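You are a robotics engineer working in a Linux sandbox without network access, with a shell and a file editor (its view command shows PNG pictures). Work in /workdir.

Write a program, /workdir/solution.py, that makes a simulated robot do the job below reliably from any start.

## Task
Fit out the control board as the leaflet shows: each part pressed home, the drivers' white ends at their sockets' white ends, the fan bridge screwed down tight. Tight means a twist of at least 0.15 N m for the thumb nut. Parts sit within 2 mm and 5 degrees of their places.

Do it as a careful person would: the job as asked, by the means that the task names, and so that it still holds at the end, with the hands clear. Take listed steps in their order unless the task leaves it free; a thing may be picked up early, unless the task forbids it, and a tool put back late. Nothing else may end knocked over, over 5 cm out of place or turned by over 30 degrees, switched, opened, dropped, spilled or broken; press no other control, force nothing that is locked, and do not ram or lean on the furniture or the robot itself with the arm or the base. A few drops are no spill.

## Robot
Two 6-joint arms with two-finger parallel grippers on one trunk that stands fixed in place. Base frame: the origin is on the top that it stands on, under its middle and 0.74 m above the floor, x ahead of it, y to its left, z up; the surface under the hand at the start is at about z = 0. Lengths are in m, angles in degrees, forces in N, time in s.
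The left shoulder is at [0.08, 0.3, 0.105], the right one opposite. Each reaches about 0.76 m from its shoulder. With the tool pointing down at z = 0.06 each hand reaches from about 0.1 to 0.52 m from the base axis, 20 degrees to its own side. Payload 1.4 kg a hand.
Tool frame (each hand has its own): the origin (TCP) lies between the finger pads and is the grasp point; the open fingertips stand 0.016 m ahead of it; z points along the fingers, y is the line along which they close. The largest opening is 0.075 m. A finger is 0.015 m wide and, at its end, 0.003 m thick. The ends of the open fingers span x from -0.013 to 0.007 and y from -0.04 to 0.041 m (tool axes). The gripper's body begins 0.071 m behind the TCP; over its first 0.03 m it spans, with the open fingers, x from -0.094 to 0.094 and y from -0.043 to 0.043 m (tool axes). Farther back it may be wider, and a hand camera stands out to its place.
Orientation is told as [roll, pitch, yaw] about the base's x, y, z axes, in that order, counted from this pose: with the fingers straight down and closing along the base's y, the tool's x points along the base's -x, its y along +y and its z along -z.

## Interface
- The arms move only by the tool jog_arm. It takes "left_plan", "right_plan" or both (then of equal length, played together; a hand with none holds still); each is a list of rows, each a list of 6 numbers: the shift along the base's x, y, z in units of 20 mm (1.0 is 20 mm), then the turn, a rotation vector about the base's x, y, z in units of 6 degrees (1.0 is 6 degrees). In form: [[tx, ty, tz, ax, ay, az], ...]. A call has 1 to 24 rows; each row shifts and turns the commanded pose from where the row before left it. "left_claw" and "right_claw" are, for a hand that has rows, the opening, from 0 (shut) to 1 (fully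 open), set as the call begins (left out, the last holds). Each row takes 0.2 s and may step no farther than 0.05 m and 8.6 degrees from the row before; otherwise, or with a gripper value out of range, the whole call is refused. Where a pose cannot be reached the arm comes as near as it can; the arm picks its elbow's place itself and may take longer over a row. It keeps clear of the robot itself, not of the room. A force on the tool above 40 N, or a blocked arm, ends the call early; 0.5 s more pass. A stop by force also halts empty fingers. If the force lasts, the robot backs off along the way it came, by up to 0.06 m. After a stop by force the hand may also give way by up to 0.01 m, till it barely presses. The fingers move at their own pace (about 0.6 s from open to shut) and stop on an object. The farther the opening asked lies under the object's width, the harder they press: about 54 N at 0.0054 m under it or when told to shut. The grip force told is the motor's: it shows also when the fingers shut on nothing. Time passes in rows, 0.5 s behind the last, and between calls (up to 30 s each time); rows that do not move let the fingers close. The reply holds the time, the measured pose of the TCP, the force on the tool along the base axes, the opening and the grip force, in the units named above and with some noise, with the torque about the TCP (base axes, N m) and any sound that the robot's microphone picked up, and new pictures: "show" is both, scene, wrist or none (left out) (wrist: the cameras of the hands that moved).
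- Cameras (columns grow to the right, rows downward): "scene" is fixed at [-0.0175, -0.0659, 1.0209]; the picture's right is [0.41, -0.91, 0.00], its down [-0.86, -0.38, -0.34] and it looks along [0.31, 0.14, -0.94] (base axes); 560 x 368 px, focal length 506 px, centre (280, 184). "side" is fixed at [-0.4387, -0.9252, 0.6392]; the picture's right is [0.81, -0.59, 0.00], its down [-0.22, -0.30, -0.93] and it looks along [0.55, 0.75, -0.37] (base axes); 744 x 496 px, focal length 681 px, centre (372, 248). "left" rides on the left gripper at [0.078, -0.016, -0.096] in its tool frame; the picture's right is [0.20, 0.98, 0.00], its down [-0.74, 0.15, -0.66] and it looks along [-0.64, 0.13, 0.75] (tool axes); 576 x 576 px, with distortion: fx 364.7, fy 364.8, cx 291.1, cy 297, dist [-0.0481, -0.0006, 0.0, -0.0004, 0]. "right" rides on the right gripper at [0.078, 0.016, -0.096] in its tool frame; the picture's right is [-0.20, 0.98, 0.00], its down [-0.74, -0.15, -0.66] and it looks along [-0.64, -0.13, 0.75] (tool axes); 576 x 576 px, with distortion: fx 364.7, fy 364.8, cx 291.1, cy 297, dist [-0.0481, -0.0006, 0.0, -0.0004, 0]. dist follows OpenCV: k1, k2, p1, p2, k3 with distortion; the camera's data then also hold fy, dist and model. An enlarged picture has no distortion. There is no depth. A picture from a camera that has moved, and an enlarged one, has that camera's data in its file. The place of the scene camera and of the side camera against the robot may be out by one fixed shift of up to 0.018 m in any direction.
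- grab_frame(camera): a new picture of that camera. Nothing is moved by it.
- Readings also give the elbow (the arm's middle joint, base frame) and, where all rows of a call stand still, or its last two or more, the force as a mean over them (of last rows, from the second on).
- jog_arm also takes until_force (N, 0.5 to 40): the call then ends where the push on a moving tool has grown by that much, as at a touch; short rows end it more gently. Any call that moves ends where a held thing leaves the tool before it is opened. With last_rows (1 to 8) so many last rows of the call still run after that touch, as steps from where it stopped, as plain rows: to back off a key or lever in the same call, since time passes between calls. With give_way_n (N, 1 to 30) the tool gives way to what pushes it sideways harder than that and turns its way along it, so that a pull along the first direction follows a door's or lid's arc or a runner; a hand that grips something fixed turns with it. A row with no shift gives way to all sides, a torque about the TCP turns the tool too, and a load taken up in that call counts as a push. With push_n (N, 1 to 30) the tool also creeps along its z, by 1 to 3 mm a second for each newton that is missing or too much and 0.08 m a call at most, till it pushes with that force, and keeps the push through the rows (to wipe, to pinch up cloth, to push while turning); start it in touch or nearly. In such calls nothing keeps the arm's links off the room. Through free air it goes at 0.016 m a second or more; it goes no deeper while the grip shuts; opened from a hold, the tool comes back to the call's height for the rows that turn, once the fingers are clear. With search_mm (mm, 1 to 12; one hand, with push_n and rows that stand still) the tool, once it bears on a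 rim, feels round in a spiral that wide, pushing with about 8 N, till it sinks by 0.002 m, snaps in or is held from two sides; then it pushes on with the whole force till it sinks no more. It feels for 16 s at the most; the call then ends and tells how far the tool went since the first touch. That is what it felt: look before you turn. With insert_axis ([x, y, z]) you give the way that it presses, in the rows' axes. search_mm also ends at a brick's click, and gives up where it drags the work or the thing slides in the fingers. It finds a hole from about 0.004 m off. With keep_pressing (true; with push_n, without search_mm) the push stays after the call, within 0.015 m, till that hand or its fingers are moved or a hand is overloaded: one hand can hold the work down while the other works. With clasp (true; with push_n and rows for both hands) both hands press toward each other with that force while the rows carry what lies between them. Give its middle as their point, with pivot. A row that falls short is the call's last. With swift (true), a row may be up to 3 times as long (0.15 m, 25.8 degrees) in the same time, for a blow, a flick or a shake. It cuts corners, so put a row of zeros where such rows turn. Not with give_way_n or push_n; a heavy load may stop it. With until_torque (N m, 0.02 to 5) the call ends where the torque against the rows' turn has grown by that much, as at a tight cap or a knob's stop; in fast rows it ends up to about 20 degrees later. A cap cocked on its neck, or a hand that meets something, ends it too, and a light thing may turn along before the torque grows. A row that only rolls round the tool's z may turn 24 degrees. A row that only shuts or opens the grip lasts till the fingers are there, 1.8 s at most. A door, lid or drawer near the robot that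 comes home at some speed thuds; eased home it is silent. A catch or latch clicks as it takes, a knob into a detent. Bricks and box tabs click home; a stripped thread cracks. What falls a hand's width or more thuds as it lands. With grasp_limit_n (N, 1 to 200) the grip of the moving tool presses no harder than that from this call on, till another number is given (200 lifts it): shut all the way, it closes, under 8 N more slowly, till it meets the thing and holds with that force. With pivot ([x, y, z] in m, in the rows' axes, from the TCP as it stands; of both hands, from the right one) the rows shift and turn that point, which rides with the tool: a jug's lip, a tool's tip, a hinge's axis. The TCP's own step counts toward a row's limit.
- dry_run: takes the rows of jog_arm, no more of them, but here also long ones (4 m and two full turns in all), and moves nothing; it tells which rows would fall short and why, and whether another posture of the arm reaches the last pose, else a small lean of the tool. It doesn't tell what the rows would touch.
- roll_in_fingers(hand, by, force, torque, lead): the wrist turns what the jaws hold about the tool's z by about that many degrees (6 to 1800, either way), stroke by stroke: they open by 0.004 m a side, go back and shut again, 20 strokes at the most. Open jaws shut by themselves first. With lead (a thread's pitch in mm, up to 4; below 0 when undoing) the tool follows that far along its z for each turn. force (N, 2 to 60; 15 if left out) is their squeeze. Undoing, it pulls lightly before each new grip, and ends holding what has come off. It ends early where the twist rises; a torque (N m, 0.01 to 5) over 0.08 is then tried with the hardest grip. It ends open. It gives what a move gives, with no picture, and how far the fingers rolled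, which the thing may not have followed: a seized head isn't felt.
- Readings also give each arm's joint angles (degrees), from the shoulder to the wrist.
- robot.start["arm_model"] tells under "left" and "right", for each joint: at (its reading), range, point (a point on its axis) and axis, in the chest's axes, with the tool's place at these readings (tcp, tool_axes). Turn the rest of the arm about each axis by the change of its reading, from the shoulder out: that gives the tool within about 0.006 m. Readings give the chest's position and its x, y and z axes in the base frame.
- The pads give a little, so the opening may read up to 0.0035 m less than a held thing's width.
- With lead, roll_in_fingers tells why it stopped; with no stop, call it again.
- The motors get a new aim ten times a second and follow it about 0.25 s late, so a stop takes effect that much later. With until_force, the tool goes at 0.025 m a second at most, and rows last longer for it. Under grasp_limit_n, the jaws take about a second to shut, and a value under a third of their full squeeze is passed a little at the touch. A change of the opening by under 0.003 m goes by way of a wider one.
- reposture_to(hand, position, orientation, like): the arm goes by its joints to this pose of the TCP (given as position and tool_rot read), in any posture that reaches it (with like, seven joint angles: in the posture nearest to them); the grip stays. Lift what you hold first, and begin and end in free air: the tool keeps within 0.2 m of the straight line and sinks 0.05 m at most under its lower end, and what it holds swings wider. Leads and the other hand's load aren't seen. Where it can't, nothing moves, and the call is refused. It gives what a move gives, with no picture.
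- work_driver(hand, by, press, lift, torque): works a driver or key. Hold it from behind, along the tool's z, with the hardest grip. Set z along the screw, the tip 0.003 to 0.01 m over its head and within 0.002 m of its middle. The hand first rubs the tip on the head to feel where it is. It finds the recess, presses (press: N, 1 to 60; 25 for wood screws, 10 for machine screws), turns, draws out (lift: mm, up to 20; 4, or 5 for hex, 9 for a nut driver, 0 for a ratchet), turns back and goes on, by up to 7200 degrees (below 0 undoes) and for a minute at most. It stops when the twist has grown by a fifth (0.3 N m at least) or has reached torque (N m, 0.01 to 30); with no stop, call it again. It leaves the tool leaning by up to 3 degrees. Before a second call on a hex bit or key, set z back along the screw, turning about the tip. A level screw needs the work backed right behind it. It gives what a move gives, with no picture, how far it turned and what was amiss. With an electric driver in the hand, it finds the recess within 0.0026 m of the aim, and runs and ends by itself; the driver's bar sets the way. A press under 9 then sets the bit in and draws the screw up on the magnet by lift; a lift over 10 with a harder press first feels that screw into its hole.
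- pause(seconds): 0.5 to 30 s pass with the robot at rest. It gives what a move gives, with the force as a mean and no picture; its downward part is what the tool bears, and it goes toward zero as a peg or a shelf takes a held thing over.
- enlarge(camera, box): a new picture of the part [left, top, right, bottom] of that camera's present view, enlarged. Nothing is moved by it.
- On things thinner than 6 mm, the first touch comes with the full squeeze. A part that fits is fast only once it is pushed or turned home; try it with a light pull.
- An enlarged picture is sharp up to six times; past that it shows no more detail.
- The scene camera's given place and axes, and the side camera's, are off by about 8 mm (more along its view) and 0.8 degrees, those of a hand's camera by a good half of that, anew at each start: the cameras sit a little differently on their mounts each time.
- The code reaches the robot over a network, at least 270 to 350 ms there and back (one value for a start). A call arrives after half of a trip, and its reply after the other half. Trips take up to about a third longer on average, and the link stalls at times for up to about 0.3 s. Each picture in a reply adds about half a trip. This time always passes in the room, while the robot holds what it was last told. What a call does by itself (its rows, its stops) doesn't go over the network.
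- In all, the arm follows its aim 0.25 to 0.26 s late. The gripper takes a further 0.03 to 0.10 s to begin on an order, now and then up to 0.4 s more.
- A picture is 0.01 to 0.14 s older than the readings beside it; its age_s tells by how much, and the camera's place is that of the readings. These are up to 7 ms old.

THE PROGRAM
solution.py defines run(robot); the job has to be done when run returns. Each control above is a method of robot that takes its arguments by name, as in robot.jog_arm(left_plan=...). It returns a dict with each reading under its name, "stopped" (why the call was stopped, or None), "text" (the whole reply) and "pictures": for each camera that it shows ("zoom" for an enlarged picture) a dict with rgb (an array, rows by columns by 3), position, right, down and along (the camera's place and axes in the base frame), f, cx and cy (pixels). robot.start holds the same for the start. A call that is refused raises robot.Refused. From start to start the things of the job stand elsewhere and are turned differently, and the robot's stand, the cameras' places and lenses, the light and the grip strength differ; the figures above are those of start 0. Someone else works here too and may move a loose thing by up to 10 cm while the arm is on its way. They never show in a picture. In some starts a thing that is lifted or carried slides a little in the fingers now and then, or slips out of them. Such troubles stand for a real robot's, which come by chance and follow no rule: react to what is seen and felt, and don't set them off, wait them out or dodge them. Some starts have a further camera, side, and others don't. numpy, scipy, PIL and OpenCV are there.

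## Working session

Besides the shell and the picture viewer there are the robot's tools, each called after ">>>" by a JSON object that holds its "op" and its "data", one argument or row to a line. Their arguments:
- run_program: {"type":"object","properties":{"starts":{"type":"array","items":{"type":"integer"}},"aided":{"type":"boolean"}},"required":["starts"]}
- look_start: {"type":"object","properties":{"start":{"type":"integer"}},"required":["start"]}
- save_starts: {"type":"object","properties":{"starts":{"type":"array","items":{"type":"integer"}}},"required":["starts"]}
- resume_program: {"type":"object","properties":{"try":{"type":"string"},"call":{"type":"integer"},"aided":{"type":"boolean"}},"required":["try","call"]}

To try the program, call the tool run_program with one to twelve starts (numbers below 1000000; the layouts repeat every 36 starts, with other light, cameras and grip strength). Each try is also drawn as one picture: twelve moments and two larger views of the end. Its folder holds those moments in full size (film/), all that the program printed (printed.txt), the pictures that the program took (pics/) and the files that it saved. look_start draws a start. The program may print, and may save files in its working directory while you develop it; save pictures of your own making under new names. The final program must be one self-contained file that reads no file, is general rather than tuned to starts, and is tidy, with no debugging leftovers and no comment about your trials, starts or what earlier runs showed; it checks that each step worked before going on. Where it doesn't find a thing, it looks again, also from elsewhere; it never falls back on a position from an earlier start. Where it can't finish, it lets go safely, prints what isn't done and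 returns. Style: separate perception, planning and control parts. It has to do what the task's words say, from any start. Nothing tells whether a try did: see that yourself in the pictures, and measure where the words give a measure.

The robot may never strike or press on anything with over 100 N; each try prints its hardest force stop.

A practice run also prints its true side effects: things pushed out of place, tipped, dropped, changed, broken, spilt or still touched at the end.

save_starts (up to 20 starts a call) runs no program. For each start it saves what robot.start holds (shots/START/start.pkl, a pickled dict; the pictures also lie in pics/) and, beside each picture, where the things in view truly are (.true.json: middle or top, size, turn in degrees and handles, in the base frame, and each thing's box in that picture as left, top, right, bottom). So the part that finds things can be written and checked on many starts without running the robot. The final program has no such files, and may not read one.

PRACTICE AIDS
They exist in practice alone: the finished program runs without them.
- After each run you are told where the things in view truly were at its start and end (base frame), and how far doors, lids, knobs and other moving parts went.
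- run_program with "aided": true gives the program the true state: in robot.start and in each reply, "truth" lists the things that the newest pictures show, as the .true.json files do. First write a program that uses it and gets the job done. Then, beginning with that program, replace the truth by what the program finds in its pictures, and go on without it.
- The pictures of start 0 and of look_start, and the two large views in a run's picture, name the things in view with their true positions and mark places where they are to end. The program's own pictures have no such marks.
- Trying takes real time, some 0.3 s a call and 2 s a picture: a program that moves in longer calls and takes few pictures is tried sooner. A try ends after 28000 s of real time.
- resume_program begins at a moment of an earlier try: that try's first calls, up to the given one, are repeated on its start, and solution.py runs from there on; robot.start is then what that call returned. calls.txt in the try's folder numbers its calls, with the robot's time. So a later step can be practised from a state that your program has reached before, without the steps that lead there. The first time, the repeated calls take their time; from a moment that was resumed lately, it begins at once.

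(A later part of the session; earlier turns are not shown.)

```bash
cd /workdir; for s in 0 1 7 2; do echo "=========== $s"; grep -v '^left board\|^right board' runs/012_start$s/debug.txt | cut -c1-230 | head -120; done | head -330
```

```text
=========== 0
left gripper [ 13.1   0.8 -12.    0.1  -0.2   0.2] 0.56
right gripper [ 8.   1.5 -6.9 -0.1  0.2 -0.2] 0.53
inspect blue driver ev [662. 647. 307. 267. 220.] sup 0.87 off [-6.34  0.99 -0.37] up [ 0. -0.  1.] low 5.1
== driver X right cost 1.8 lean -40.0 -40.0 origin [ 6.5  -0.   18.86]
  refit [ 2.9  2.4 -0.5  0.7 -0.6 -0.6] 0.15 low 4.4
SETBACK the blue driver is no longer where it was
inspect blue driver ev [818. 692. 480. 275. 228.] sup 0.85 off [-7.75  2.24 -0.82] up [-0.  0.  1.] low -0.3
== driver X left cost 0.9 lean -0.0 0.0 origin [-2.   0.  20.5]
  refit [ 1.1 -1.1 -0.4  0.4 -0.5 -0. ] 0.85 low -0.8
  at grasp [-1.4  0.5 -1.2 -0.3  0.4  0.2] [ 2.8 -2.2 -0.5]
  gap 14.4 of 15.2 [-1.3  0.6 -1.1 -0.3  0.4  0.3]
  in hand [-1.14  0.05 -0.57  0.44 -0.58  0.17] 0.56 y -1.21 [0.11 0.06 0.2  0.17 0.26 0.12]
  in hand [ 0.09 -0.04 -0.15  0.14  0.    0.07] 0.56 y -1.24 [0.16 0.08 0.27 0.24 0.43 0.21]
  board [ 1.72  0.89 -1.11] [-0.23 -0.07  0.16] 0.86 1724
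  in hand [ 0.05 -0.06 -0.05  0.2   0.05  0.06] 0.61 y -1.27 [0.17 0.08 0.29 0.24 0.49 0.23]
  board [-0.54 -0.01  0.04] [ 0.05 -0.01 -0.11] 0.83 1489
  in hand [ 0.01 -0.04 -0.06  0.05 -0.03  0.06] 0.61 y -1.30 [0.17 0.08 0.29 0.23 0.47 0.23]
  board [-0.4   0.23 -0.35] [ 0.09  0.07 -0.01] 0.84 1500
  in hand [ 0.01 -0.   -0.02 -0.05 -0.01  0.06] 0.61 y -1.31 [0.17 0.08 0.29 0.23 0.47 0.22]
  board [0.24 0.58 0.06] [0.05 0.01 0.06] 0.85 1528
  in hand [ 0.   -0.02  0.02  0.09  0.05  0.01] 0.62 y -1.32 [0.17 0.08 0.29 0.23 0.47 0.22]
  board [0.35 0.17 0.48] [ 0.02 -0.06  0.04] 0.84 1541
  lined up 3 [ 0.04 -1.25 -1.89 -0.44 -0.02 -1.16]
   over part-seat [ 0.41 -1.53  7.1  -0.8  -0.31 -1.17] F [ 0.5 -0.4  0.7] lead [ 0.05 -0.13  0.14  0.66  0.7  -0.14] gap 14.4
   lowered part-seat [ 0.05 -1.69  5.52 -0.81 -0.15 -1.17] F [ 0.6 -0.8  2.4] lead [-0.    1.1  -0.24  0.85  0.55 -0.19] gap 14.4
   push 5 part-seat [-0.09 -1.03  4.69 -0.55 -0.2  -1.22] F [-1.8  0.6  2.2] lead [-0.13  1.32  0.64  0.41  1.23 -0.29] gap 14.4
   push 10 part-seat [ 0.43 -1.42  2.58 -0.55 -0.2  -1.22] F [ 3.1 -2.6  9.4] lead [-0.    2.53  1.44  0.44  2.52 -0.31] gap 14.4
   [107 jog_arm] heard: snap
   push 15 part-seat [ 0.63 -0.88 -2.21 -0.45 -0.2  -1.26] F [ 1.  -1.  11.8] lead [ 0.08  4.    1.48  0.79  3.49 -0.27] gap 14.4
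   push 20 part-seat [ 0.62 -0.88 -2.96 -0.34 -0.18 -1.26] F [ 1.  -2.2 17.8] lead [-0.08  5.43  3.13 -0.37  4.53 -0.49] gap 14.4
   push 27 part-seat [-1.08 -0.77 -5.59  0.09  0.19 -1.45] F [ 1.8 -2.3 24.2] lead [-0.19  7.11  4.16 -0.97  5.86 -0.45] gap 14.4
   relaxed part-seat [-0.99 -2.03 -1.09 -0.37  0.04 -1.44] F [-3.5  1.5  2.2] lead [ 0.    0.41  0.48  0.22  0.76 -0.21] gap 14.4
  in hand [ 0.02 -0.01 -0.04  0.03  0.01 -0.04] 0.6 y -1.33 [0.18 0.09 0.29 0.27 0.5  0.23]
  board [-0.81 -0.53 -1.36] [ 0.1   0.01 -0.19] 0.83 1596
   seen part-seat [-0.09 -1.56  0.54 -0.56  0.01 -1.21] F [-3.5  1.5  2.2] lead [ 0.05  0.45  0.45  0.27  0.79 -0.19] gap 14.4
  board [ 0.4  -1.18  1.37] [-0.24 -0.14  0.06] 0.86 1940
  refit [-0.1  0.1  0.5 -1.5  0.4 -1. ] 0.8 low 18.3
   final [-0.09  0.05  0.46 -1.5   0.42 -0.99]
inspect blue driver ev [834. 832. 282. 266.  85.] sup 0.88 off [-6.32  1.94 -0.74] up [-0. -0.  1.] low -0.3
== driver Y right cost 1.9 lean -40.0 -40.0 origin [ 6.5  -0.   18.86]
  refit [-3.7  1.  -0.4  0.5 -0.1 -0.1] 0.76 low -0.7
  at grasp [ 0.7 -0.  -3.5 -0.1 -0.3 -0.3] [2.2 6.7 0.8]
  gap 14.4 of 15.2 [ 0.6 -0.2 -3.7 -0.2 -0.3 -0.3]
  in hand [-0.82 -1.1   0.09  0.71  0.55  0.74] 0.82 y -0.51 [0.09 0.02 0.12 0.08 0.15 0.07]
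  in hand [ 0.01 -0.01  0.07  0.01  0.31 -0.12] 0.84 y -0.51 [0.18 0.04 0.22 0.17 0.3  0.16]
  board [1.32 0.09 0.04] [-0.03 -0.17  0.04] 0.74 1751
  in hand [ 0.05  0.01 -0.02 -0.07  0.17  0.01] 0.82 y -0.50 [0.18 0.05 0.23 0.18 0.33 0.16]
  board [-0.28  0.14 -0.36] [ 0.01  0.04 -0.03] 0.68 1725
  lined up 1 [ 0.24  0.03  0.06 -0.21  0.15 -0.02]
   over part-seat [ 0.5   0.4   9.02  0.1  -0.09 -0.02] F [-0.1 -0.2 -0.1] lead [-0.02 -0.02  0.17 -0.19  0.04 -0.07] gap 14.4
   lowered part-seat [ 0.48  0.08  4.69 -0.49  0.27 -0.  ] F [0.6 0.7 2.7] lead [-0.09  0.69  0.22 -0.12 -0.1   0.09] gap 14.4
   push 5 part-seat [ 0.05  0.17  3.77 -0.51  0.43  0.05] F [-1.5 -1.6  4.1] lead [-0.02  1.36  1.08  0.65 -1.53  0.13] gap 14.4
   push 10 part-seat [-0.85  0.92  1.71 -0.46  0.74  0.11] F [-0.2 -0.4 10.8] lead [-0.16  2.64  2.25  1.27 -3.19  0.28] gap 14.4
   push 15 part-seat [-1.75  1.46  0.2  -0.42  0.85  0.27] F [-1.7 -2.9 16.1] lead [-0.09  4.27  3.19  2.02 -5.04  0.75] gap 14.4
   push 20 part-seat [-2.33  1.68 -1.57 -0.16  0.89  0.36] F [-3.2 -4.1 22.7] lead [ 0.07  5.92  4.02  2.98 -6.63  0.95] gap 14.4
   push 27 part-seat [-4.64 -0.26 -8.35 -0.42  1.25  0.46] F [-3.1 -3.3 28.3] lead [-0.11  7.49  4.99  4.16 -8.94  1.12] gap 14.4
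   relaxed part-seat [-0.18  0.34  2.43 -0.09 -0.21 -0.02] F [-1.8 -1.8  4.2] lead [ 0.07  0.94  0.85 -0.61 -1.16 -0.02] gap 14.4
  in hand [ 0.06  0.04 -0.07 -0.18  0.   -0.02] 0.74 y -0.47 [0.2  0.05 0.25 0.2  0.35 0.18]
  board [-0.76  0.43 -0.93] [0.07 0.13 0.12] 0.67 1756
   seen part-seat [ 0.5   0.04  3.97 -0.01 -0.34 -0.  ] F [-1.8 -1.8  4.2] lead [ 0.13  1.    0.91 -0.69 -1.1  -0.02] gap 14.4
  board [ 0.43 -0.2   0.53] [-0.08 -0.12 -0.08] 0.75 2083
  refit [-0.8 -0.  -0.6  0.3  1.1 -2. ] 0.23 low 17.3
SETBACK the blue driver is no longer where it was
inspect blue fuse ev [272. 270. 225. 224. 170.] sup 0.68 off [-10.2   -5.19   0.54] up [-0.01 -1.    0.05] low 0.2
no direct
inspect red fuse ev [271. 270. 268. 268. 165.] sup 0.75 off [-8.31 -2.79  0.75] up [0.   1.   0.06] low 0.5
no direct
inspect relay ev [542. 541. 430. 429. 330.] sup 0.87 off [-9.07 -3.7  -0.71] up [0. 0. 1.] low -0.9
== relay right cost 0.2 lean -0.0 0.0 origin [-2.   0.  21.5]
  refit [-0.4  1.2 -0.4 -0.1  0.2 -0.1] 0.78 low -1.2
  at grasp [-0.  -0.1 -1.4 -0.5 -0.1  0.2] [1.8 1.  0.2]
  gap 21.8 of 22.6 [-0.1 -0.1 -1.4 -0.5 -0.1  0.2]
  in hand [-0.93 -1.11  0.5   1.28  0.01  0.61] 0.67 y -0.87 [0.12 0.06 0.17 0.16 0.14 0.19]
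  in hand [ 0.17 -0.04 -0.27  0.18 -0.17 -0.11] 0.74 y -0.89 [0.16 0.08 0.22 0.21 0.2  0.25]
  board [ 1.13 -0.23 -1.22] [ 0.08 -0.17 -0.03] 0.77 1516
  in hand [ 0.13 -0.02 -0.17  0.13 -0.05 -0.04] 0.73 y -0.90 [0.18 0.09 0.24 0.23 0.24 0.28]
  board [-0.51  0.43 -0.23] [0.04 0.05 0.07] 0.74 1468
  in hand [ 0.06 -0.   -0.11  0.12 -0.05  0.04] 0.74 y -0.89 [0.18 0.09 0.24 0.23 0.23 0.27]
  board [-0.63 -0.43 -0.09] [-0.11  0.03  0.05] 0.75 1482
  in hand [ 0.06 -0.   -0.11  0.1  -0.06  0.  ] 0.77 y -0.89 [0.18 0.11 0.24 0.26 0.23 0.3 ]
  board [0.15 0.26 0.  ] [ 0.02 -0.04 -0.07] 0.76 1443
  in hand [ 0.02 -0.   -0.04  0.03 -0.01 -0.  ] 0.77 y -0.89 [0.18 0.12 0.24 0.28 0.23 0.31]
  board [ 0.19  0.04 -0.13] [ 0.01 -0.03  0.  ] 0.75 1475
  lined up 3 [-0.16  0.1   0.67 -0.78  0.51  0.06]
   over part-seat [ 0.32  0.57 12.69 -0.49  0.08  0.07] F [-0.2 -0.1 -0.4] lead [-0.05  0.03  0.07 -0.23 -0.03 -0.15] gap 21.5
   lowered part-seat [-0.85 -0.75  6.33 -1.46  1.24  0.04] F [-1.8 -1.3  2.8] lead [-0.04  1.03  0.34 -0.6  -0.17 -0.02] gap 21.5
   push 5 part-seat [-0.62 -1.13  6.25 -1.58  1.16  0.04] F [2.4 0.5 4.1] lead [ 0.    1.04  0.73 -0.41  0.53 -0.06] gap 21.5
   push 10 part-seat [-0.56 -1.35  5.7  -1.7   1.18 -0.  ] F [-0.9 -1.1  6.8] lead [-0.06  2.03  1.5  -0.68  1.27 -0.19] gap 21.5
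   push 15 part-seat [-0.92 -1.66  3.61 -1.92  1.49 -0.01] F [-1.6 -1.2 10.9] lead [ 0.03  2.86  2.21 -0.97  2.01 -0.15] gap 21.5
   push 20 part-seat [-0.49 -1.47  1.81 -1.99  1.55 -0.01] F [-0.5  0.2 15.6] lead [ 0.02  4.06  2.85 -1.12  2.67 -0.21] gap 21.5
   [204 jog_arm] heard: snap
   push 27 part-seat [-0.52 -1.64 -2.58 -2.29  1.93 -0.05] F [ 0.   0.5 21.3] lead [ 0.02  5.21  3.82 -1.45  3.62 -0.36] gap 21.5
   relaxed part-seat [-0.78 -1.12  0.06 -2.07  1.93 -0.05] F [-2.9 -1.7 -1.1] lead [ 0.05  0.25  0.32 -0.64  0.21  0.04] gap 21.5
  in hand [-0.01  0.01  0.   -0.02 -0.04  0.01] 0.76 y -0.88 [0.16 0.12 0.22 0.27 0.21 0.28]
  board [-0.29 -0.22  0.16] [ 0.17 -0.04  0.04] 0.77 1156
   seen part-seat [ 0.   -0.54  0.23 -2.18  1.84 -0.13] F [-2.9 -1.7 -1.1] lead [ 0.02  0.21  0.43 -0.64  0.17 -0.03] gap 21.5
  board [-0.22  0.33 -0.36] [-0.23  0.09 -0.03] 0.72 1504
  refit [-0.5  0.1  0.8 -0.3  0.7  0.6] 0.83 low 18.4
   final [-0.49  0.09  0.84 -0.34  0.75  0.58]
inspect plug ev [299. 275. 191. 172.  99.] sup 0.83 off [-11.62  -5.08  -0.94] up [ 0.01 -0.01  1.  ] low -0.5
== BED plug right cost 1.3 lean -29.0 -30.0 origin [ 5.75 -0.   20.  ]
  refit [-0.2  0.7  0.1  0.6  0.  -0.4] 0.74 low -0.4
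  at grasp [ 0.1 -0.6  0.4 -0.4 -0.6 -0.1] [ 2.5 -0.8  0.1]
  gap 16.3 of 17.1 [ 0.1 -0.6  0.1 -0.4 -0.5 -0.1]
  in hand [-1.42 -0.69  1.44  0.48 -0.84  0.65] 0.72 y -0.52 [0.11 0.03 0.16 0.14 0.18 0.19]
  in hand [-0.03 -0.11  0.04  0.16  0.29 -0.31] 0.71 y -0.60 [0.18 0.05 0.26 0.24 0.35 0.32]
  board [ 1.05  0.46 -0.6 ] [ 0.11 -0.16 -0.01] 0.77 1788
  in hand [-0.04 -0.02 -0.    0.08 -0.19 -0.18] 0.68 y -0.60 [0.19 0.05 0.27 0.26 0.36 0.33]
  board [-0.18  0.05  0.39] [ 0.04 -0.02  0.02] 0.76 1500
  in hand [-0.04 -0.01  0.05 -0.02 -0.05 -0.06] 0.69 y -0.61 [0.18 0.05 0.26 0.26 0.35 0.32]
  board [-0.06  0.08 -0.15] [0.02 0.03 0.06] 0.76 1464
  lined up 2 [ 0.06  0.11 -0.13 -0.28 -0.11  0.11]
   over part-seat [ 0.23  0.51 10.74  0.06 -0.31  0.12] F [ 0.6 -0.3 -0.3] lead [ 0.04 -0.16  0.12 -0.07 -0.01  0.  ] gap 16.3
   lowered part-seat [ 0.89 -0.16  5.04 -0.78 -0.13  0.04] F [-2.1 -5.6  0.5] lead [-0.11  0.6   0.26 -0.04 -0.32  0.01] gap 16.3
   push 5 part-seat [ 0.36 -0.09  4.58 -0.75  0.03  0.07] F [-1.3 -4.5  3.9] lead [ 0.02  1.33  0.95  0.45 -1.08  0.17] gap 16.3
   push 10 part-seat [-0.91  0.67  2.92 -0.72  0.29 -0.01] F [ 0.3 -1.7  9.2] lead [-0.16  2.61  2.08  0.63 -2.35  0.08] gap 16.3
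   push 15 part-seat [-1.8   0.7  -0.   -0.84  0.62  0.02] F [-1.2 -2.7 13.4] lead [-0.01  3.99  2.96  1.17 -3.57  0.46] gap 16.3
   [241 jog_arm] heard: snap
   push 20 part-seat [-2.37  0.68 -4.73 -1.18  0.91  0.02] F [-1.4 -2.9 17.3] lead [-0.04  5.15  4.03  1.46 -4.9   0.61] gap 16.3
   push 27 part-seat [-4.42 -0.78 -9.89 -1.69  1.41  0.11] F [-2.1 -3.7 24.3] lead [-0.07  7.38  5.09  1.71 -6.52  0.93] gap 16.3
=========== 1
left gripper [-1.2  3.8  1.2 -0.4 -0.1  0.5] 0.52
right gripper [ 0.3  0.1  0.3 -0.4  0.5 -0.1] 0.48
inspect blue driver ev [755. 732. 409. 326. 282.] sup 0.86 off [-7.76  9.87 -0.39] up [-0.   -0.01  1.  ] low 0.1
== driver X left cost 0.9 lean 0.0 0.0 origin [-2.   0.  20.5]
  refit [ 1.1  1.  -0.4 -0.3 -0.6  0.1] 0.86 low -0.4
  at grasp [-0.8  0.1 -1.9 -0.1  0.5 -0.1] [ 2.8 -0.5 -1.2]
  gap 14.1 of 15.2 [-0.8  0.2 -2.  -0.1  0.5 -0.1]
  in hand [-1.44 -0.6  -0.29 -0.38  0.72  0.19] 0.8 y -0.28 [0.09 0.03 0.13 0.09 0.19 0.09]
  in hand [-0.01  0.01  0.02  0.09 -0.18 -0.06] 0.89 y -0.27 [0.15 0.05 0.22 0.17 0.41 0.16]
  board [ 1.57  0.9  -0.42] [ 0.02 -0.18  0.19] 0.86 1752
  in hand [-0.07  0.   -0.08 -0.05 -0.89 -0.02] 0.89 y -0.27 [0.16 0.06 0.24 0.19 0.41 0.17]
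  board [-0.65 -0.66 -0.22] [ 0.04  0.01 -0.02] 0.85 1499
  in hand [-0.06  0.02  0.02 -0.03 -0.23 -0.05] 0.89 y -0.25 [0.16 0.06 0.24 0.19 0.4  0.17]
  board [-0.29  0.18  0.06] [-0.    0.05 -0.02] 0.85 1596
  lined up 2 [-0.22 -0.18 -1.2  -0.21 -0.87 -0.24]
   over part-seat [ 0.07 -0.47  7.85 -0.46 -1.22 -0.25] F [ 4.7 -3.7  1.7] lead [-0.02  0.14 -0.39  0.49  0.12  0.12] gap 14.1
   lowered part-seat [-0.02 -0.35  4.75 -0.07 -0.68 -0.19] F [ 3.4 -3.1  4.8] lead [ 0.01  0.56  0.65 -0.4   0.02  0.11] gap 14.1
   push 5 part-seat [-0.09 -0.17  4.28  0.02 -0.65 -0.08] F [ 0.6 -0.7  4.5] lead [-0.01  1.41  0.73 -0.04  0.17  0.05] gap 14.1
   push 10 part-seat [-0.4   0.1   2.47  0.09 -0.55 -0.08] F [ 1.2 -1.   9.2] lead [ 0.02  2.79  1.23 -0.    0.48  0.19] gap 14.1
   [83 jog_arm] heard: snap
   push 15 part-seat [-0.6   0.2  -1.83  0.12 -0.48 -0.08] F [ 0.6 -0.7 11.2] lead [-0.01  4.13  1.57  0.25  0.66  0.17] gap 14.1
   push 20 part-seat [-0.7  -0.41 -3.35  0.09 -0.12 -0.04] F [-0.6  0.4 18.5] lead [ 0.09  5.22  3.49 -1.09  1.    0.18] gap 14.1
   push 27 part-seat [-2.53 -1.34 -4.79 -0.21  0.77  0.06] F [-1.9  0.9 22.9] lead [ 0.24  7.17  4.47 -1.6   1.96  0.22] gap 14.1
   relaxed part-seat [-1.53 -1.27 -1.16 -0.58  0.52  0.21] F [-4.6  3.2  0.5] lead [ 0.16  0.51  0.17 -0.01  0.23  0.23] gap 14.1
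  in hand [-0.06  0.   -0.03  0.06 -0.39 -0.04] 0.83 y -0.25 [0.17 0.07 0.25 0.23 0.42 0.18]
  board [-1.81 -1.15 -0.25] [ 0.02  0.16 -0.33] 0.83 1617
   seen part-seat [ 0.01  0.05 -0.51 -0.67 -0.03  0.59] F [-4.6  3.2  0.5] lead [0.15 0.64 0.   0.11 0.25 0.13] gap 14.1
  board [ 0.66 -0.11  0.1 ] [ 0.09 -0.16  0.13] 0.86 1956
  refit [-0.2  0.  -0.1 -0.5 -1.   0.6] 0.83 low 17.8
   final [-0.22  0.05 -0.11 -0.51 -1.05  0.55]
inspect blue driver ev [782. 779. 223. 218.  83.] sup 0.91 off [-1.07  2.75 -0.97] up [0. 0. 1.] low 4.5
== driver Y left cost 0.9 lean -0.0 0.0 origin [-2.   0.  20.5]
  refit [ 0.8 -0.3 -0.   0.1 -0.6  0.3] 0.86 low 4.3
  at grasp [-1.2  0.6 -1.7  0.   0.  -0. ] [ 2.4 -1.1 -1.7]
  gap 14.1 of 15.2 [-0.9  0.6 -1.2 -0.1 -0.2 -0. ]
  in hand [-0.88  0.59  0.12  0.25  0.19 -0.  ] 0.87 y -0.27 [0.08 0.03 0.13 0.09 0.21 0.08]
  in hand [-0.06  0.    0.02  0.09 -0.37  0.03] 0.9 y -0.26 [0.15 0.05 0.22 0.17 0.37 0.16]
  board [ 1.41  0.73 -0.44] [-0.03 -0.16  0.21] 0.87 1580
  in hand [-0.    0.01  0.01 -0.03 -0.02 -0.02] 0.89 y -0.25 [0.15 0.06 0.23 0.19 0.39 0.17]
  board [-1.34 -1.34 -0.47] [ 0.01 -0.01 -0.23] 0.85 1439
  in hand [ 0.01  0.01 -0.   -0.04  0.01 -0.01] 0.88 y -0.25 [0.15 0.06 0.23 0.19 0.39 0.17]
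  board [-0.21 -0.1   0.26] [-0.03  0.08 -0.05] 0.87 1494
  lined up 2 [ 0.32 -0.22 -0.35 -0.84 -0.64  0.54]
   over part-seat [ 0.59 -0.45  8.7  -1.1  -0.96  0.53] F [ 1.6 -1.5 -0.3] lead [-0.1   0.1  -0.24  0.62  0.06 -0.06] gap 14.1
   lowered part-seat [-0.14  0.15  4.89 -0.74 -0.5   0.52] F [ 1.6 -2.   3.3] lead [ 0.06  0.95 -0.02  0.24  0.19  0.14] gap 14.1
   push 5 part-seat [-0.74  0.46  4.38 -0.69 -0.36  0.51] F [-3.2  1.8  2.6] lead [0.09 1.58 0.65 0.21 0.32 0.05] gap 14.1
   push 10 part-seat [-0.89  0.37  2.84 -0.67 -0.33  0.49] F [ 3.6 -2.6  9.4] lead [-0.02  3.    1.31  0.26  0.43 -0.05] gap 14.1
   push 15 part-seat [-0.99  0.28  1.45 -0.67 -0.23  0.5 ] F [ 0.  -0.4 13.2] lead [ 0.1   4.42  2.23 -0.1   0.61  0.08] gap 14.1
   [125 jog_arm] heard: snap
   push 20 part-seat [-0.94  0.13 -3.51 -0.44  0.2   0.53] F [ 1.6 -2.4 18.4] lead [ 0.15  5.26  3.31 -0.35  0.82  0.04] gap 14.1
   push 27 part-seat [-2.46  0.06 -5.63 -0.41  0.82  0.56] F [-1.2  2.  23.9] lead [ 0.15  7.7   4.29 -1.19  1.42  0.14] gap 14.1
   relaxed part-seat [-1.65 -0.64 -1.54 -0.77  0.47  0.6 ] F [-6.4  5.9 -2.2] lead [ 0.19  0.55  0.28  0.19  0.16 -0.06] gap 14.1
  in hand [-0.12  0.01 -0.07 -0.04 -0.71 -0.07] 0.84 y -0.24 [0.17 0.07 0.25 0.23 0.46 0.18]
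  board [-1.64 -0.88 -0.7 ] [ 0.13  0.12 -0.26] 0.86 1477
   seen part-seat [ 0.14  0.1  -0.61 -0.85 -0.39  0.97] F [-6.4  5.9 -2.2] lead [ 0.15  0.57  0.3   0.23  0.15 -0.11] gap 14.1
  board [0.55 0.33 0.68] [ 0.   -0.12  0.11] 0.86 1839
  refit [-0.2  0.  -0.1 -0.5 -1.1  0.9] 0.83 low 17.8
   final [-0.16  0.04 -0.08 -0.51 -1.15  0.92]
inspect blue fuse ev [265. 264. 134. 126.  78.] sup 0.85 off [10.    9.17  1.28] up [0.01 1.   0.05] low 1.0
no direct
inspect red fuse ev [282. 281.  20.  19.  18.] sup 0.84 off [14.55  8.92  2.29] up [0.   1.   0.04] low 2.1
no direct
inspect relay ev [561. 560. 455. 453. 356.] sup 0.89 off [4.84 5.2  0.15] up [0. 0. 1.] low 0.0
== relay right cost 0.2 lean -0.0 0.0 origin [-2.   0.  21.5]
  refit [ 0.2  1.6 -0.8  0.3  0.1 -0. ] 0.85 low -0.7
  at grasp [ 0.2 -0.2 -2.3 -0.   0.3 -0.1] [ 3.3  4.5 -0.6]
  gap 21.8 of 22.6 [-0.5  0.2 -2.5 -0.1  0.3 -0. ]
  in hand [-1.3  -1.19  0.7   1.03 -0.39 -0.86] 0.76 y -0.64 [0.12 0.09 0.16 0.2  0.12 0.23]
  in hand [ 0.11  0.02 -0.23  0.15 -0.35  0.03] 0.82 y -0.60 [0.17 0.1  0.23 0.24 0.2  0.28]
  board [ 0.04 -0.47 -0.69] [-0.03  0.01  0.01] 0.82 1561
  in hand [ 0.07  0.02 -0.06  0.   -0.01  0.05] 0.83 y -0.58 [0.18 0.1  0.24 0.24 0.21 0.28]
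  board [-0.18  0.03 -0.37] [-0.01  0.08  0.02] 0.83 1470
  lined up 1 [-0.07  0.04  1.43 -0.02 -0.19 -0.07]
   over part-seat [ 0.36  0.43 13.48  0.29 -0.6  -0.06] F [0.8 0.2 0.7] lead [-0.04  0.18 -0.06  0.09  0.01  0.  ] gap 21.8
   lowered part-seat [-0.17 -1.11  6.76 -0.52  0.43 -0.11] F [-2.7 -1.2  1.6] lead [ 0.13  1.31  0.27 -0.25 -0.06  0.12] gap 21.8
   push 5 part-seat [ 0.34 -1.95  6.63 -0.64  0.37 -0.2 ] F [0.7 1.2 4.6] lead [ 0.09  1.28  0.69 -0.13  0.94  0.09] gap 21.8
   push 10 part-seat [ 0.41 -2.21  6.07 -0.9   0.25 -0.31] F [-2.6 -1.8  6.5] lead [-0.19  2.4   1.42 -0.44  1.83 -0.13] gap 21.8
   push 15 part-seat [ 0.71 -2.32  4.04 -1.    0.25 -0.4 ] F [-0.1  1.1 11.9] lead [ 0.01  3.45  2.03 -0.44  2.96  0.14] gap 21.8
   [165 jog_arm] heard: snap
   push 20 part-seat [ 1.01 -2.63 -0.82 -1.39  0.53 -0.77] F [ 2.5  1.6 16.5] lead [ 0.03  4.12  2.81 -0.67  3.88 -0.06] gap 21.8
   push 27 part-seat [ 0.9  -3.41 -2.13 -1.76  0.68 -0.95] F [-1.9  0.9 23. ] lead [-0.    6.18  4.08 -1.76  5.18  0.23] gap 21.8
   relaxed part-seat [ 0.68 -1.95 -0.35 -1.42  0.87 -0.96] F [ 0.2 -0.1  0.9] lead [-0.01  0.08  0.41 -0.27  0.47  0.04] gap 21.8
  in hand [ 0.02  0.   -0.08  0.03 -0.03  0.1 ] 0.79 y -0.58 [0.17 0.1  0.23 0.24 0.21 0.28]
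  board [ 0.79 -1.38  0.11] [-0.03 -0.13 -0.1 ] 0.81 1195
   seen part-seat [-0.01 -0.45 -0.26 -1.41  0.94 -0.98] F [ 0.2 -0.1  0.9] lead [-0.02  0.12  0.44 -0.24  0.46  0.02] gap 21.8
  board [0.11 0.85 0.1 ] [ 0.03 -0.02 -0.08] 0.77 1488
  refit [-0.5  0.   0.4 -0.1  0.1 -0.5] 0.86 low 18.0
   final [-0.5   0.01  0.41 -0.11  0.15 -0.5 ]
inspect plug ev [60. 58. 47. 28. 23.] sup 0.07 off [11.28  9.78 -2.86] up [-0.02  1.    0.02] low 2.9
no direct
inspect plug ev [300. 296. 196. 109. 102.] sup 0.85 off [7.87 5.99 0.7 ] up [-0. -0.  1.] low 1.2
== BED plug right cost 0.7 lean -5.0 -5.0 origin [ 0.65 -0.   20.97]
  refit [ 1.2  0.7 -1.1  0.2 -0.1  0.2] 0.82 low 0.1
  at grasp [ 0.2 -0.2 -1.3  0.6  0.1 -0.1] [-0.7 -0.5 -0.5]
  gap 16.3 of 17.1 [ 0.1 -0.2 -1.3  0.6  0.1 -0.1]
  in hand [ 0.4  -0.49  0.99 -0.03  0.19 -1.77] 0.73 y -0.39 [0.13 0.04 0.18 0.13 0.2  0.19]
  in hand [-0.18 -0.01 -0.09  0.07 -1.01  0.  ] 0.81 y -0.39 [0.19 0.06 0.27 0.22 0.28 0.29]
  board [ 0.72 -0.2  -0.83] [ 0.26 -0.1   0.03] 0.8 1666
  in hand [-0.02  0.03  0.05 -0.12 -0.03  0.14] 0.8 y -0.37 [0.21 0.07 0.29 0.24 0.35 0.31]
  board [-0.49 -0.19 -0.79] [-0.12  0.07 -0.04] 0.8 1474
  in hand [-0.04  0.02  0.01 -0.03 -0.12  0.23] 0.81 y -0.35 [0.2  0.07 0.29 0.24 0.31 0.31]
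  board [-0.26 -0.03  0.15] [0.02 0.01 0.05] 0.8 1436
  in hand [-0.03 -0.01  0.04 -0.02 -0.02  0.17] 0.81 y -0.37 [0.2  0.07 0.29 0.24 0.32 0.31]
  board [-0.33  0.24 -0.07] [-0.04  0.1  -0.  ] 0.8 1461
  in hand [ 0.03  0.02 -0.02  0.01  0.12  0.17] 0.8 y -0.36 [0.2  0.07 0.29 0.24 0.33 0.31]
  board [0.75 0.32 0.25] [ 0.09 -0.15  0.04] 0.8 1462
  lined up 3 [-0.92 -1.26 -0.24  2.33 -1.21 -1.1 ]
   over part-seat [-0.87 -1.17 10.68  2.64 -1.34 -1.26] F [1.1 1.5 0.8] lead [ 0.02 -0.05  0.23 -0.25 -0.03 -0.04] gap 16.0
   lowered part-seat [-0.38 -0.87  6.05  2.48 -1.17 -1.27] F [5.4 5.  4.2] lead [ 0.05  1.27 -0.27  0.69  0.08  0.14] gap 16.0
   push 5 part-seat [-0.13 -1.34  4.39  2.36 -1.27 -1.27] F [1.3 2.2 6.7] lead [-0.02  1.72  0.52  0.43  0.91 -0.04] gap 16.0
   push 10 part-seat [ 0.4  -1.77  2.67  2.28 -1.39 -1.31] F [ 1.5  1.  10. ] lead [ 0.03  3.13  1.41  0.45  2.1  -0.14] gap 16.0
   [222 jog_arm] heard: snap
   push 15 part-seat [ 0.57 -1.99 -1.46  2.12 -1.44 -1.34] F [-1.5 -1.6 13.5] lead [-0.06  4.45  2.03  0.75  3.2  -0.17] gap 16.0
   push 20 part-seat [ 0.56 -2.57 -2.92  1.97 -1.58 -1.4 ] F [-0.5  0.1 20.5] lead [-0.09  6.34  3.14  0.32  4.15 -0.22] gap 16.0
   push 27 part-seat [ 0.24 -4.95 -5.66  1.49 -1.8  -1.39] F [-1.3 -0.1 25.3] lead [-0.1   8.52  3.86  0.47  5.26 -0.09] gap 16.0
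   relaxed part-seat [-0.02 -1.84 -1.51  2.49 -1.84 -1.33] F [0.7 0.4 4. ] lead [-0.04  0.6   0.14  0.36  0.63 -0.08] gap 16.0
  in hand [ 0.05  0.02  0.03 -0.07  0.31  0.08] 0.7 y -0.34 [0.23 0.09 0.31 0.35 0.45 0.34]
  board [ 0.05 -0.99 -0.61] [-0.19  0.03 -0.04] 0.77 1321
   seen part-seat [ 0.4  -0.24 -0.3   2.88 -1.66 -1.41] F [0.7 0.4 4. ] lead [-0.03  0.59  0.29  0.3   0.6  -0.13] gap 16.0
  board [-1.43  1.52  0.24] [0.11 0.05 0.14] 0.77 1791
=========== 7
left gripper [-7.   4.3  2.3 -0.6 -0.3  0.1] 0.61
right gripper [-1.8 -2.1 -5.1 -0.  -0.2 -0.2] 0.35
inspect blue driver ev [691. 669. 230. 182. 159.] sup 0.81 off [  9.24 -11.3   -0.38] up [ 0. -0.  1.] low 0.1
no direct
inspect blue driver ev [705. 694. 376. 281.  85.] sup 0.81 off [ 3.75 -5.05 -0.18] up [0. 0. 1.] low 0.3
== driver X left cost 0.9 lean -0.0 0.0 origin [-2.   0.  20.5]
  refit [ 1.6  1.3 -0.  -0.2 -0.2 -0. ] 0.85 low 0.2
  at grasp [ 0.3  0.8 -0.8  0.1  0.3 -0.3] [-0.6  0.5 -1. ]
  gap 14.0 of 15.2 [ 0.4  0.5 -0.8  0.   0.2 -0.3]
  in hand [-1.28  0.59  0.31 -0.08  1.5  -0.61] 0.78 y 0.03 [0.09 0.03 0.13 0.09 0.23 0.08]
  in hand [-0.19  0.05  0.21 -0.22 -0.58  0.1 ] 0.88 y 0.06 [0.16 0.05 0.22 0.17 0.41 0.16]
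  board [ 0.12 -0.42 -0.45] [-0.03 -0.06  0.07] 0.87 1605
  in hand [-0.07  0.02  0.06 -0.13 -0.19  0.08] 0.87 y 0.06 [0.17 0.06 0.23 0.18 0.41 0.16]
  board [ 0.12  0.09 -0.39] [ 0.1  -0.01 -0.01] 0.87 1606
  in hand [-0.02 -0.01 -0.01  0.02 -0.17  0.07] 0.87 y 0.05 [0.17 0.06 0.24 0.18 0.42 0.17]
  board [ 0.09 -0.2   0.3 ] [-0.02 -0.03  0.01] 0.87 1589
  lined up 2 [ 0.37 -0.01  0.58  0.39  0.2   0.9 ]
   over part-seat [ 0.79 -0.36  9.62  0.14 -0.14  0.9 ] F [-3.   2.1 -1.9] lead [ 0.01 -0.05  0.16 -0.3   0.02  0.07] gap 14.0
   lowered part-seat [0.08 0.17 4.56 0.63 0.5  0.92] F [ 1.9 -1.5  2. ] lead [-0.01  0.7   0.32 -0.38  0.05 -0.01] gap 14.0
   push 5 part-seat [0.4  0.69 4.15 0.81 0.52 0.93] F [-1.1  1.1  3. ] lead [ 0.03  1.3   0.95 -0.54  0.93  0.12] gap 14.0
   push 10 part-seat [0.59 1.   2.28 1.1  0.62 0.93] F [-4.1  2.5  7.4] lead [-0.07  2.54  1.76 -0.73  1.94  0.08] gap 14.0
   push 15 part-seat [0.61 1.51 0.91 1.35 0.6  1.24] F [-3.1  2.  11.4] lead [-0.04  4.29  2.03 -0.71  2.84 -0.11] gap 14.0
   [93 jog_arm] heard: snap
   push 20 part-seat [ 0.93  1.79 -2.44  1.55  0.7   1.3 ] F [ 0.3 -0.8 17.4] lead [ 0.05  5.48  2.9  -0.81  3.89  0.27] gap 14.0
   push 27 part-seat [-0.31  3.2  -4.63  2.09  1.08  1.6 ] F [ 0.8 -0.3 23.7] lead [-0.03  7.54  4.14 -1.87  5.16  0.13] gap 14.0
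   relaxed part-seat [ 0.11  0.98 -2.04  1.38  1.09  1.61] F [ 5.  -4.7  3.3] lead [ 0.1   0.21  0.52 -0.25  0.68  0.13] gap 14.0
  in hand [-0.19  0.01 -0.19  0.   -1.25  0.27] 0.81 y 0.06 [0.18 0.07 0.25 0.22 0.48 0.18]
  board [ 0.2   0.57 -0.22] [ 0.05 -0.03  0.01] 0.85 1711
   seen part-seat [ 0.27  0.16 -0.97  1.28 -0.18  1.29] F [ 5.  -4.7  3.3] lead [ 0.03  0.1   0.7  -0.37  0.6   0.13] gap 14.0
  board [-0.34 -0.35  0.18] [ 0.02 -0.03 -0.06] 0.85 1913
  refit [-0.  -0.  -0.3  0.3 -0.8  1.1] 0.76 low 17.6
   final [-0.05 -0.04 -0.33  0.34 -0.76  1.1 ]
inspect blue driver ev [707. 704. 259. 127.  44.] sup 0.84 off [11.83 -4.69  0.33] up [-0.  0.  1.] low 5.8
== driver Y left cost 1.0 lean -5.0 -5.0 origin [-1.39 -0.   20.47]
  refit [ 0.1 -0.6 -1.  -0.  -0.8 -0. ] 0.84 low 4.7
  at grasp [-0.3  0.7 -1.8  0.3  0.5  0. ] [ 1.2  0.4 -1.5]
  gap 14.3 of 15.2 [-0.3  0.5 -1.7  0.3  0.5  0.1]
  in hand [-0.42  0.58 -0.15  0.48  0.58 -0.42] 0.81 y 0.03 [0.09 0.03 0.13 0.09 0.21 0.08]
  in hand [ 0.06 -0.02 -0.13 -0.07 -0.21  0.17] 0.84 y 0.01 [0.16 0.06 0.22 0.17 0.41 0.16]
  board [ 0.88  0.08 -0.95] [-0.08 -0.07  0.09] 0.88 1559
  in hand [-0.02  0.01  0.   -0.07 -0.19 -0.01] 0.86 y 0.01 [0.17 0.06 0.22 0.18 0.43 0.17]
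  board [-0.29  0.04 -0.03] [ 0.06 -0.02  0.02] 0.87 1458
  lined up 1 [ 0.14 -0.23  0.11 -0.01  0.03 -0.97]
   over part-seat [ 0.49 -0.55  9.14 -0.28 -0.26 -0.97] F [-5.5  4.6 -1. ] lead [-0.02 -0.08  0.12 -0.24  0.06  0.06] gap 14.3
   lowered part-seat [ 0.24  0.01  4.86  0.27  0.3  -0.99] F [ 0.1 -0.1  3.2] lead [ 0.03  0.49  0.61 -0.65 -0.03  0.07] gap 14.3
   push 5 part-seat [ 0.4   0.38  4.55  0.37  0.3  -1.02] F [-1.7  0.5  3.8] lead [ 0.04  1.45  0.87 -0.33  0.78  0.1 ] gap 14.3
   push 10 part-seat [ 0.49  0.73  3.5   0.53  0.26 -1.  ] F [ 2.  -1.7  8.8] lead [-0.06  2.97  1.43 -0.26  1.51  0.03] gap 14.3
   [121 jog_arm] heard: snap
   push 15 part-seat [ 0.63  1.35 -1.69  1.07  0.51 -0.85] F [-1.4 -0.1 12.6] lead [-0.06  3.87  2.57 -0.44  2.15 -0.05] gap 14.3
   push 20 part-seat [ 0.92  1.52 -2.24  1.12  0.47 -0.77] F [-1.2 -0.2 17.5] lead [ 0.04  6.04  3.18 -0.67  2.98  0.16] gap 14.3
   push 27 part-seat [-0.49  3.39 -4.74  1.74  0.91 -0.62] F [ 1.1 -0.1 24.6] lead [-0.02  7.85  4.57 -1.43  3.93  0.16] gap 14.3
   relaxed part-seat [ 0.44  0.17 -1.56  0.96  0.74 -0.69] F [ 8.  -6.2  3.9] lead [-0.1   0.1   0.72 -0.26  0.59  0.07] gap 14.3
  in hand [-0.11  0.05  0.03 -0.12 -0.52  0.07] 0.79 y 0.04 [0.19 0.07 0.24 0.23 0.49 0.18]
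  board [ 0.55  0.15 -0.2 ] [ 0.08 -0.03 -0.04] 0.86 1570
   seen part-seat [ 0.35  0.12 -0.83  0.94  0.16 -0.68] F [ 8.  -6.2  3.9] lead [-0.    0.17  0.64 -0.23  0.55  0.05] gap 14.3
  board [-0.33 -0.23  0.5 ] [-0.03 -0.02 -0.02] 0.85 1827
  refit [-0.2  0.  -0.4  0.2 -0.2 -0.7] 0.78 low 17.6
   final [-0.17  0.03 -0.45  0.23 -0.15 -0.7 ]
inspect blue fuse ev [271. 270. 267. 267. 154.] sup 0.84 off [  4.16 -10.71   0.8 ] up [ 0.   -1.    0.04] low 0.5
no direct
inspect red fuse ev [ 85.  84.  17. -27. -45.] sup 0.02 off [ 7.56 -9.34  0.22] up [-0.    0.99  0.1 ] low -0.2
no direct
inspect plug ev [274. 273. 201. 160. 142.] sup 0.77 off [ 0.51 -4.88  0.42] up [ 0.01 -0.    1.  ] low 0.9
== BED plug right cost 0.7 lean -5.0 -5.0 origin [ 0.65 -0.   20.97]
  refit [ 0.7 -0.4  0.1  0.1 -1.   0.2] 0.82 low 1.0
  at grasp [-0.9 -0.3 -2.2 -0.1  0.3 -0.2] [ 0.9  0.3 -1.2]
  gap 16.1 of 17.1 [-0.8 -0.3 -2.1 -0.1  0.3 -0.2]
  in hand [-0.2  -1.47  0.12  0.11 -0.41  0.02] 0.76 y -0.85 [0.13 0.04 0.15 0.12 0.16 0.18]
  in hand [-0.03  0.01 -0.13  0.02 -0.54  0.01] 0.8 y -0.83 [0.19 0.06 0.25 0.21 0.26 0.3 ]
  board [ 0.77 -0.24 -0.4 ] [-0.13 -0.02 -0.11] 0.78 1682
  in hand [-0.07 -0.01 -0.03  0.07 -0.38  0.04] 0.73 y -0.84 [0.22 0.07 0.28 0.24 0.36 0.32]
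  board [-0.43  0.31  0.4 ] [-0.05  0.04  0.04] 0.75 1543
  in hand [-0.12 -0.03  0.01  0.15 -0.41  0.11] 0.71 y -0.86 [0.21 0.07 0.28 0.25 0.3  0.32]
  board [-0.01 -0.06 -0.21] [-0.04  0.02 -0.05] 0.75 1513
  lined up 2 [-0.18  0.29 -0.28 -0.31 -0.23  0.11]
   over part-seat [ 0.05  0.68 10.63 -0.01 -0.49  0.12] F [-4.4 -5.  -0.6] lead [ 0.07 -0.12  0.02 -0.06  0.14  0.22] gap 16.1
   lowered part-seat [ 0.32  0.51  6.5  -0.5  -0.2   0.11] F [4.  4.9 4.9] lead [-0.08  0.81  0.37 -0.27 -0.21  0.05] gap 16.1
   push 5 part-seat [ 0.54  0.19  6.02 -0.7  -0.2   0.09] F [-0.7 -1.4  3.5] lead [-0.06  1.24  1.03 -0.38  0.49  0.  ] gap 16.1
   push 10 part-seat [ 0.45 -0.28  4.91 -0.81 -0.19  0.09] F [0.5 0.5 8.3] lead [ 0.02  2.92  1.34 -0.12  1.14  0.05] gap 16.1
   push 15 part-seat [ 0.63 -0.36  2.34 -0.99 -0.09  0.11] F [ 1.3  0.8 13.3] lead [-0.03  4.07  2.42 -0.32  1.75  0.08] gap 16.1
   [171 jog_arm] heard: snap
   push 20 part-seat [ 0.75 -0.57 -2.45 -1.29  0.11  0.09] F [ 1.7  2.1 17.5] lead [ 0.04  5.4   3.03 -0.26  2.31 -0.06] gap 16.1
   push 27 part-seat [ 0.12 -1.53 -4.42 -1.58  0.31  0.12] F [-2.1 -1.4 24.3] lead [-0.02  7.81  4.24 -0.93  3.16  0.07] gap 16.1
   relaxed part-seat [ 0.49 -0.35 -0.65 -1.11  0.08  0.1 ] F [-2.8 -3.3  1.2] lead [ 0.02  0.36  0.31 -0.24  0.22  0.01] gap 16.1
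  in hand [ 0.05  0.01  0.02 -0.02  0.19 -0.03] 0.63 y -0.85 [0.25 0.09 0.3  0.33 0.48 0.35]
  board [ 0.14  0.27 -0.22] [-0.06 -0.13  0.08] 0.75 1413
   seen part-seat [ 0.52 -0.1   0.04 -0.93  0.4   0.08] F [-2.8 -3.3  1.2] lead [ 0.07  0.24  0.52 -0.32  0.29  0.09] gap 16.1
```

```bash
cd /workdir; grep -v '^left board\|^right board' runs/012_start2/debug.txt | cut -c1-260 | head -70; ls runs/012_start2 | head -80 | tr '\n' ' '
```

```text
left gripper [ 2.6 -1.3 -3.1 -0.2 -0.2 -0. ] 0.6
right gripper [  7.9  -0.3 -11.3   0.4   0.2  -0.1] 0.33
none {'name': 'stepper driver', 'centre': [0.308, 0.214, 0.017], 'size': [0.015, 0.02, 0.023], 'yaw': 20.0, 'tilt': 0, 'foot_top_z': [0.005, 0.028], 'box': [198, 380, 218, 404]}
inspect blue driver ev [807. 778. 424. 126. 108.] sup 0.84 off [10.74 11.82 -0.08] up [-0. -0.  1.] low 0.4
== driver X left cost 0.9 lean 0.0 0.0 origin [-2.   0.  20.5]
  refit [ 0.2 -1.1 -0.6  0.2 -0.3  0.2] 0.79 low -0.2
  at grasp [-0.3  0.7 -2.5  0.6  0.3  0. ] [ 0.2  0.3 -0.3]
   [61 jog_arm] stops so far: 1, the hardest at 40 N | stopped in row 1 (left hand): the force on the tool passed its limit at 40 N (the readings are from after the stop); the commanded pose is now the measured one
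SETBACK the left arm stopped early: stopped in row 1 (left hand): the force on the tool passed its limit at 40 N (the readings are from after the stop); the commanded pose is now the measured one
   [62 jog_arm] stops so far: 1, the hardest at 40 N
   [63 reposture_to] stops so far: 1, the hardest at 40 N
   [64 jog_arm] stops so far: 1, the hardest at 40 N
   [66 jog_arm] left hand out of reach, approached as far as the arm can: row 14 (row 14: the arm would meet the robot's body; short by 0.006 m and 1.0 degrees) | stops so far: 1, the hardest at 40 N
SETBACK the left arm stopped early: out of reach
   [67 jog_arm] stops so far: 1, the hardest at 40 N
   [68 reposture_to] stops so far: 1, the hardest at 40 N
   [69 jog_arm] stops so far: 1, the hardest at 40 N
   [71 jog_arm] stops so far: 1, the hardest at 40 N
inspect gold driver ev [791. 402. 126.  25.  22.] sup 0.88 off [ 5.04 18.33 -0.68] up [0.01 0.   1.  ] low 4.8
== driver FEED left cost 1.2 lean -10.0 -10.0 origin [ 1.22  0.   20.39]
   [73 jog_arm] stops so far: 1, the hardest at 40 N
  refit [-0.2  0.2 -0.1  0.7 -0.6 -0. ] 0.82 low 4.5
   [75 jog_arm] stops so far: 1, the hardest at 40 N
   [76 jog_arm] stops so far: 1, the hardest at 40 N
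   [77 jog_arm] stops so far: 1, the hardest at 40 N
   [78 jog_arm] stops so far: 1, the hardest at 40 N
  at grasp [ 0.   0.2 -2.   0.2  0.2  0. ] [ 1.  -0.2 -0.3]
   [79 jog_arm] stops so far: 1, the hardest at 40 N
  gap 14.3 of 15.2 [-0.1  0.1 -1.9  0.2  0.2  0. ]
   [80 jog_arm] stops so far: 1, the hardest at 40 N
  in hand [-0.41  0.43  0.15 -0.04  1.66 -0.04] 0.78 y 0.22 [0.08 0.02 0.11 0.09 0.19 0.07]
   [82 jog_arm] stops so far: 1, the hardest at 40 N
  in hand [ 0.08 -0.01 -0.    0.17  0.38 -0.03] 0.81 y 0.23 [0.14 0.05 0.2  0.17 0.37 0.14]
  board [ 0.23 -0.66 -0.28] [-0.07 -0.13 -0.07] 0.81 1544
   [84 jog_arm] stops so far: 1, the hardest at 40 N
   [85 jog_arm] stops so far: 1, the hardest at 40 N
   [86 jog_arm] stops so far: 1, the hardest at 40 N
   [87 jog_arm] stops so far: 1, the hardest at 40 N
   [88 jog_arm] stops so far: 1, the hardest at 40 N
   [89 jog_arm] stops so far: 1, the hardest at 40 N
  in hand [ 0.13  0.   -0.07 -0.04  0.28 -0.06] 0.8 y 0.23 [0.16 0.05 0.22 0.18 0.42 0.16]
  board [-0.09  0.26 -0.56] [ 0.04 -0.14 -0.  ] 0.8 1402
  lined up 1 [-0.14 -0.14 -1.31  0.18  0.43  0.39]
   over part-seat [ 0.19 -0.5   7.71 -0.08  0.17  0.39] F [ 0.4 -1.2  0.4] lead [ 0.01  0.08 -0.06  0.05  0.04 -0.15] gap 14.3
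   [91 jog_arm] stops so far: 1, the hardest at 40 N
   lowered part-seat [-0.29 -0.36  4.82  0.29  0.48  0.4 ] F [-5.6  8.1 -0.9] lead [-0.06  0.61  0.4  -0.27 -0.1  -0.12] gap 14.3
   [92 jog_arm] stops so far: 1, the hardest at 40 N
   push 5 part-seat [-0.35 -0.24  4.19  0.34  0.62  0.37] F [ 2.  -1.3  5.8] lead [ 0.08  1.54  1.04 -0.03 -0.38  0.09] gap 14.3
   [93 jog_arm] stops so far: 1, the hardest at 40 N
   push 10 part-seat [-1.07 -0.28  1.97  0.51  0.93  0.35] F [-2.8  2.9  9.2] lead [-0.07  2.97  1.95 -0.03 -0.97  0.11] gap 14.3
   [94 jog_arm] heard: snap | stops so far: 1, the hardest at 40 N
   push 15 part-seat [-2.11 -0.6  -2.5   0.6   1.47  0.35] F [ 1.   0.1 13.2] lead [ 0.03  4.48  2.5   0.38 -1.3   0.2 ] gap 14.3
   [95 jog_arm] stops so far: 1, the hardest at 40 N
   push 20 part-seat [-2.76 -1.01 -3.64  0.47  1.76  0.29] F [ 3.2 -1.6 20.3] lead [ 0.07  6.46  3.54  0.1  -1.72  0.36] gap 14.3
   [96 jog_arm] stops so far: 1, the hardest at 40 N
   push 27 part-seat [-4.9  -1.09 -6.64  0.19  2.76  0.36] F [ 2.8  0.6 25.7] lead [ 0.29  8.59  4.63 -0.11 -1.62  0.41] gap 14.3
   [97 jog_arm] stops so far: 1, the hardest at 40 N
   relaxed part-seat [-2.37 -1.33 -1.19 -0.27  2.1   0.45] F [ 7.  -7.2  5.9] lead [ 0.14  0.64  0.35  0.08 -0.21 -0.01] gap 14.3
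  in hand [ 0.08  0.01 -0.08 -0.09  0.03  0.06] 0.69 y 0.24 [0.18 0.06 0.23 0.22 0.48 0.17]
  board [-1.36 -1.29 -0.3 ] [ 0.05  0.02 -0.24] 0.79 1459
   seen part-seat [-0.5  -0.02 -0.72 -0.28  2.08  0.66] F [ 7.  -7.2  5.9] lead [ 0.19  0.54  0.46  0.05 -0.11  0.04] gap 14.3
   [99 jog_arm] stops so far: 1, the hardest at 40 N
   [100 jog_arm] stops so far: 1, the hardest at 40 N
  board [ 0.33 -0.17  0.61] [-0.07 -0.08  0.01] 0.82 1821
  refit [-0.3 -0.  -0.2  0.1 -0.6  0.6] 0.75 low 17.8
   final [-0.29 -0.02 -0.16  0.12 -0.62  0.63]
   [103 jog_arm] stops so far: 1, the hardest at 40 N
   [104 jog_arm] stops so far: 1, the hardest at 40 N
   [106 jog_arm] stops so far: 1, the hardest at 40 N
inspect blue fuse ev [205. 205.  73.  72.  39.] sup 0.79 off [18.71 12.13  1.53] up [ 0.01 -1.    0.06] low 1.2
calls.txt debug.txt film film.png log.pkl o001_refit.jpg o002_refit.jpg o003_measure_load.jpg o004_measure_load.jpg o005_register.jpg o006_measure_load.jpg o007_register.jpg o008_measure_load.jpg o009_register.jpg o010_register.jpg o011_refit.jpg o012_refit.jpg o013_refit.jpg o014_measure_load.jpg o015_measure_load.jpg o016_register.jpg o017_measure_load.jpg o018_register.jpg o019_measure_load.jpg o020_register.jpg o021_measure_load.jpg o022_register.jpg o023_measure_load.jpg o024_register.jpg o025_register.jpg o026_refit.jpg pics printed.txt solution.py 
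```

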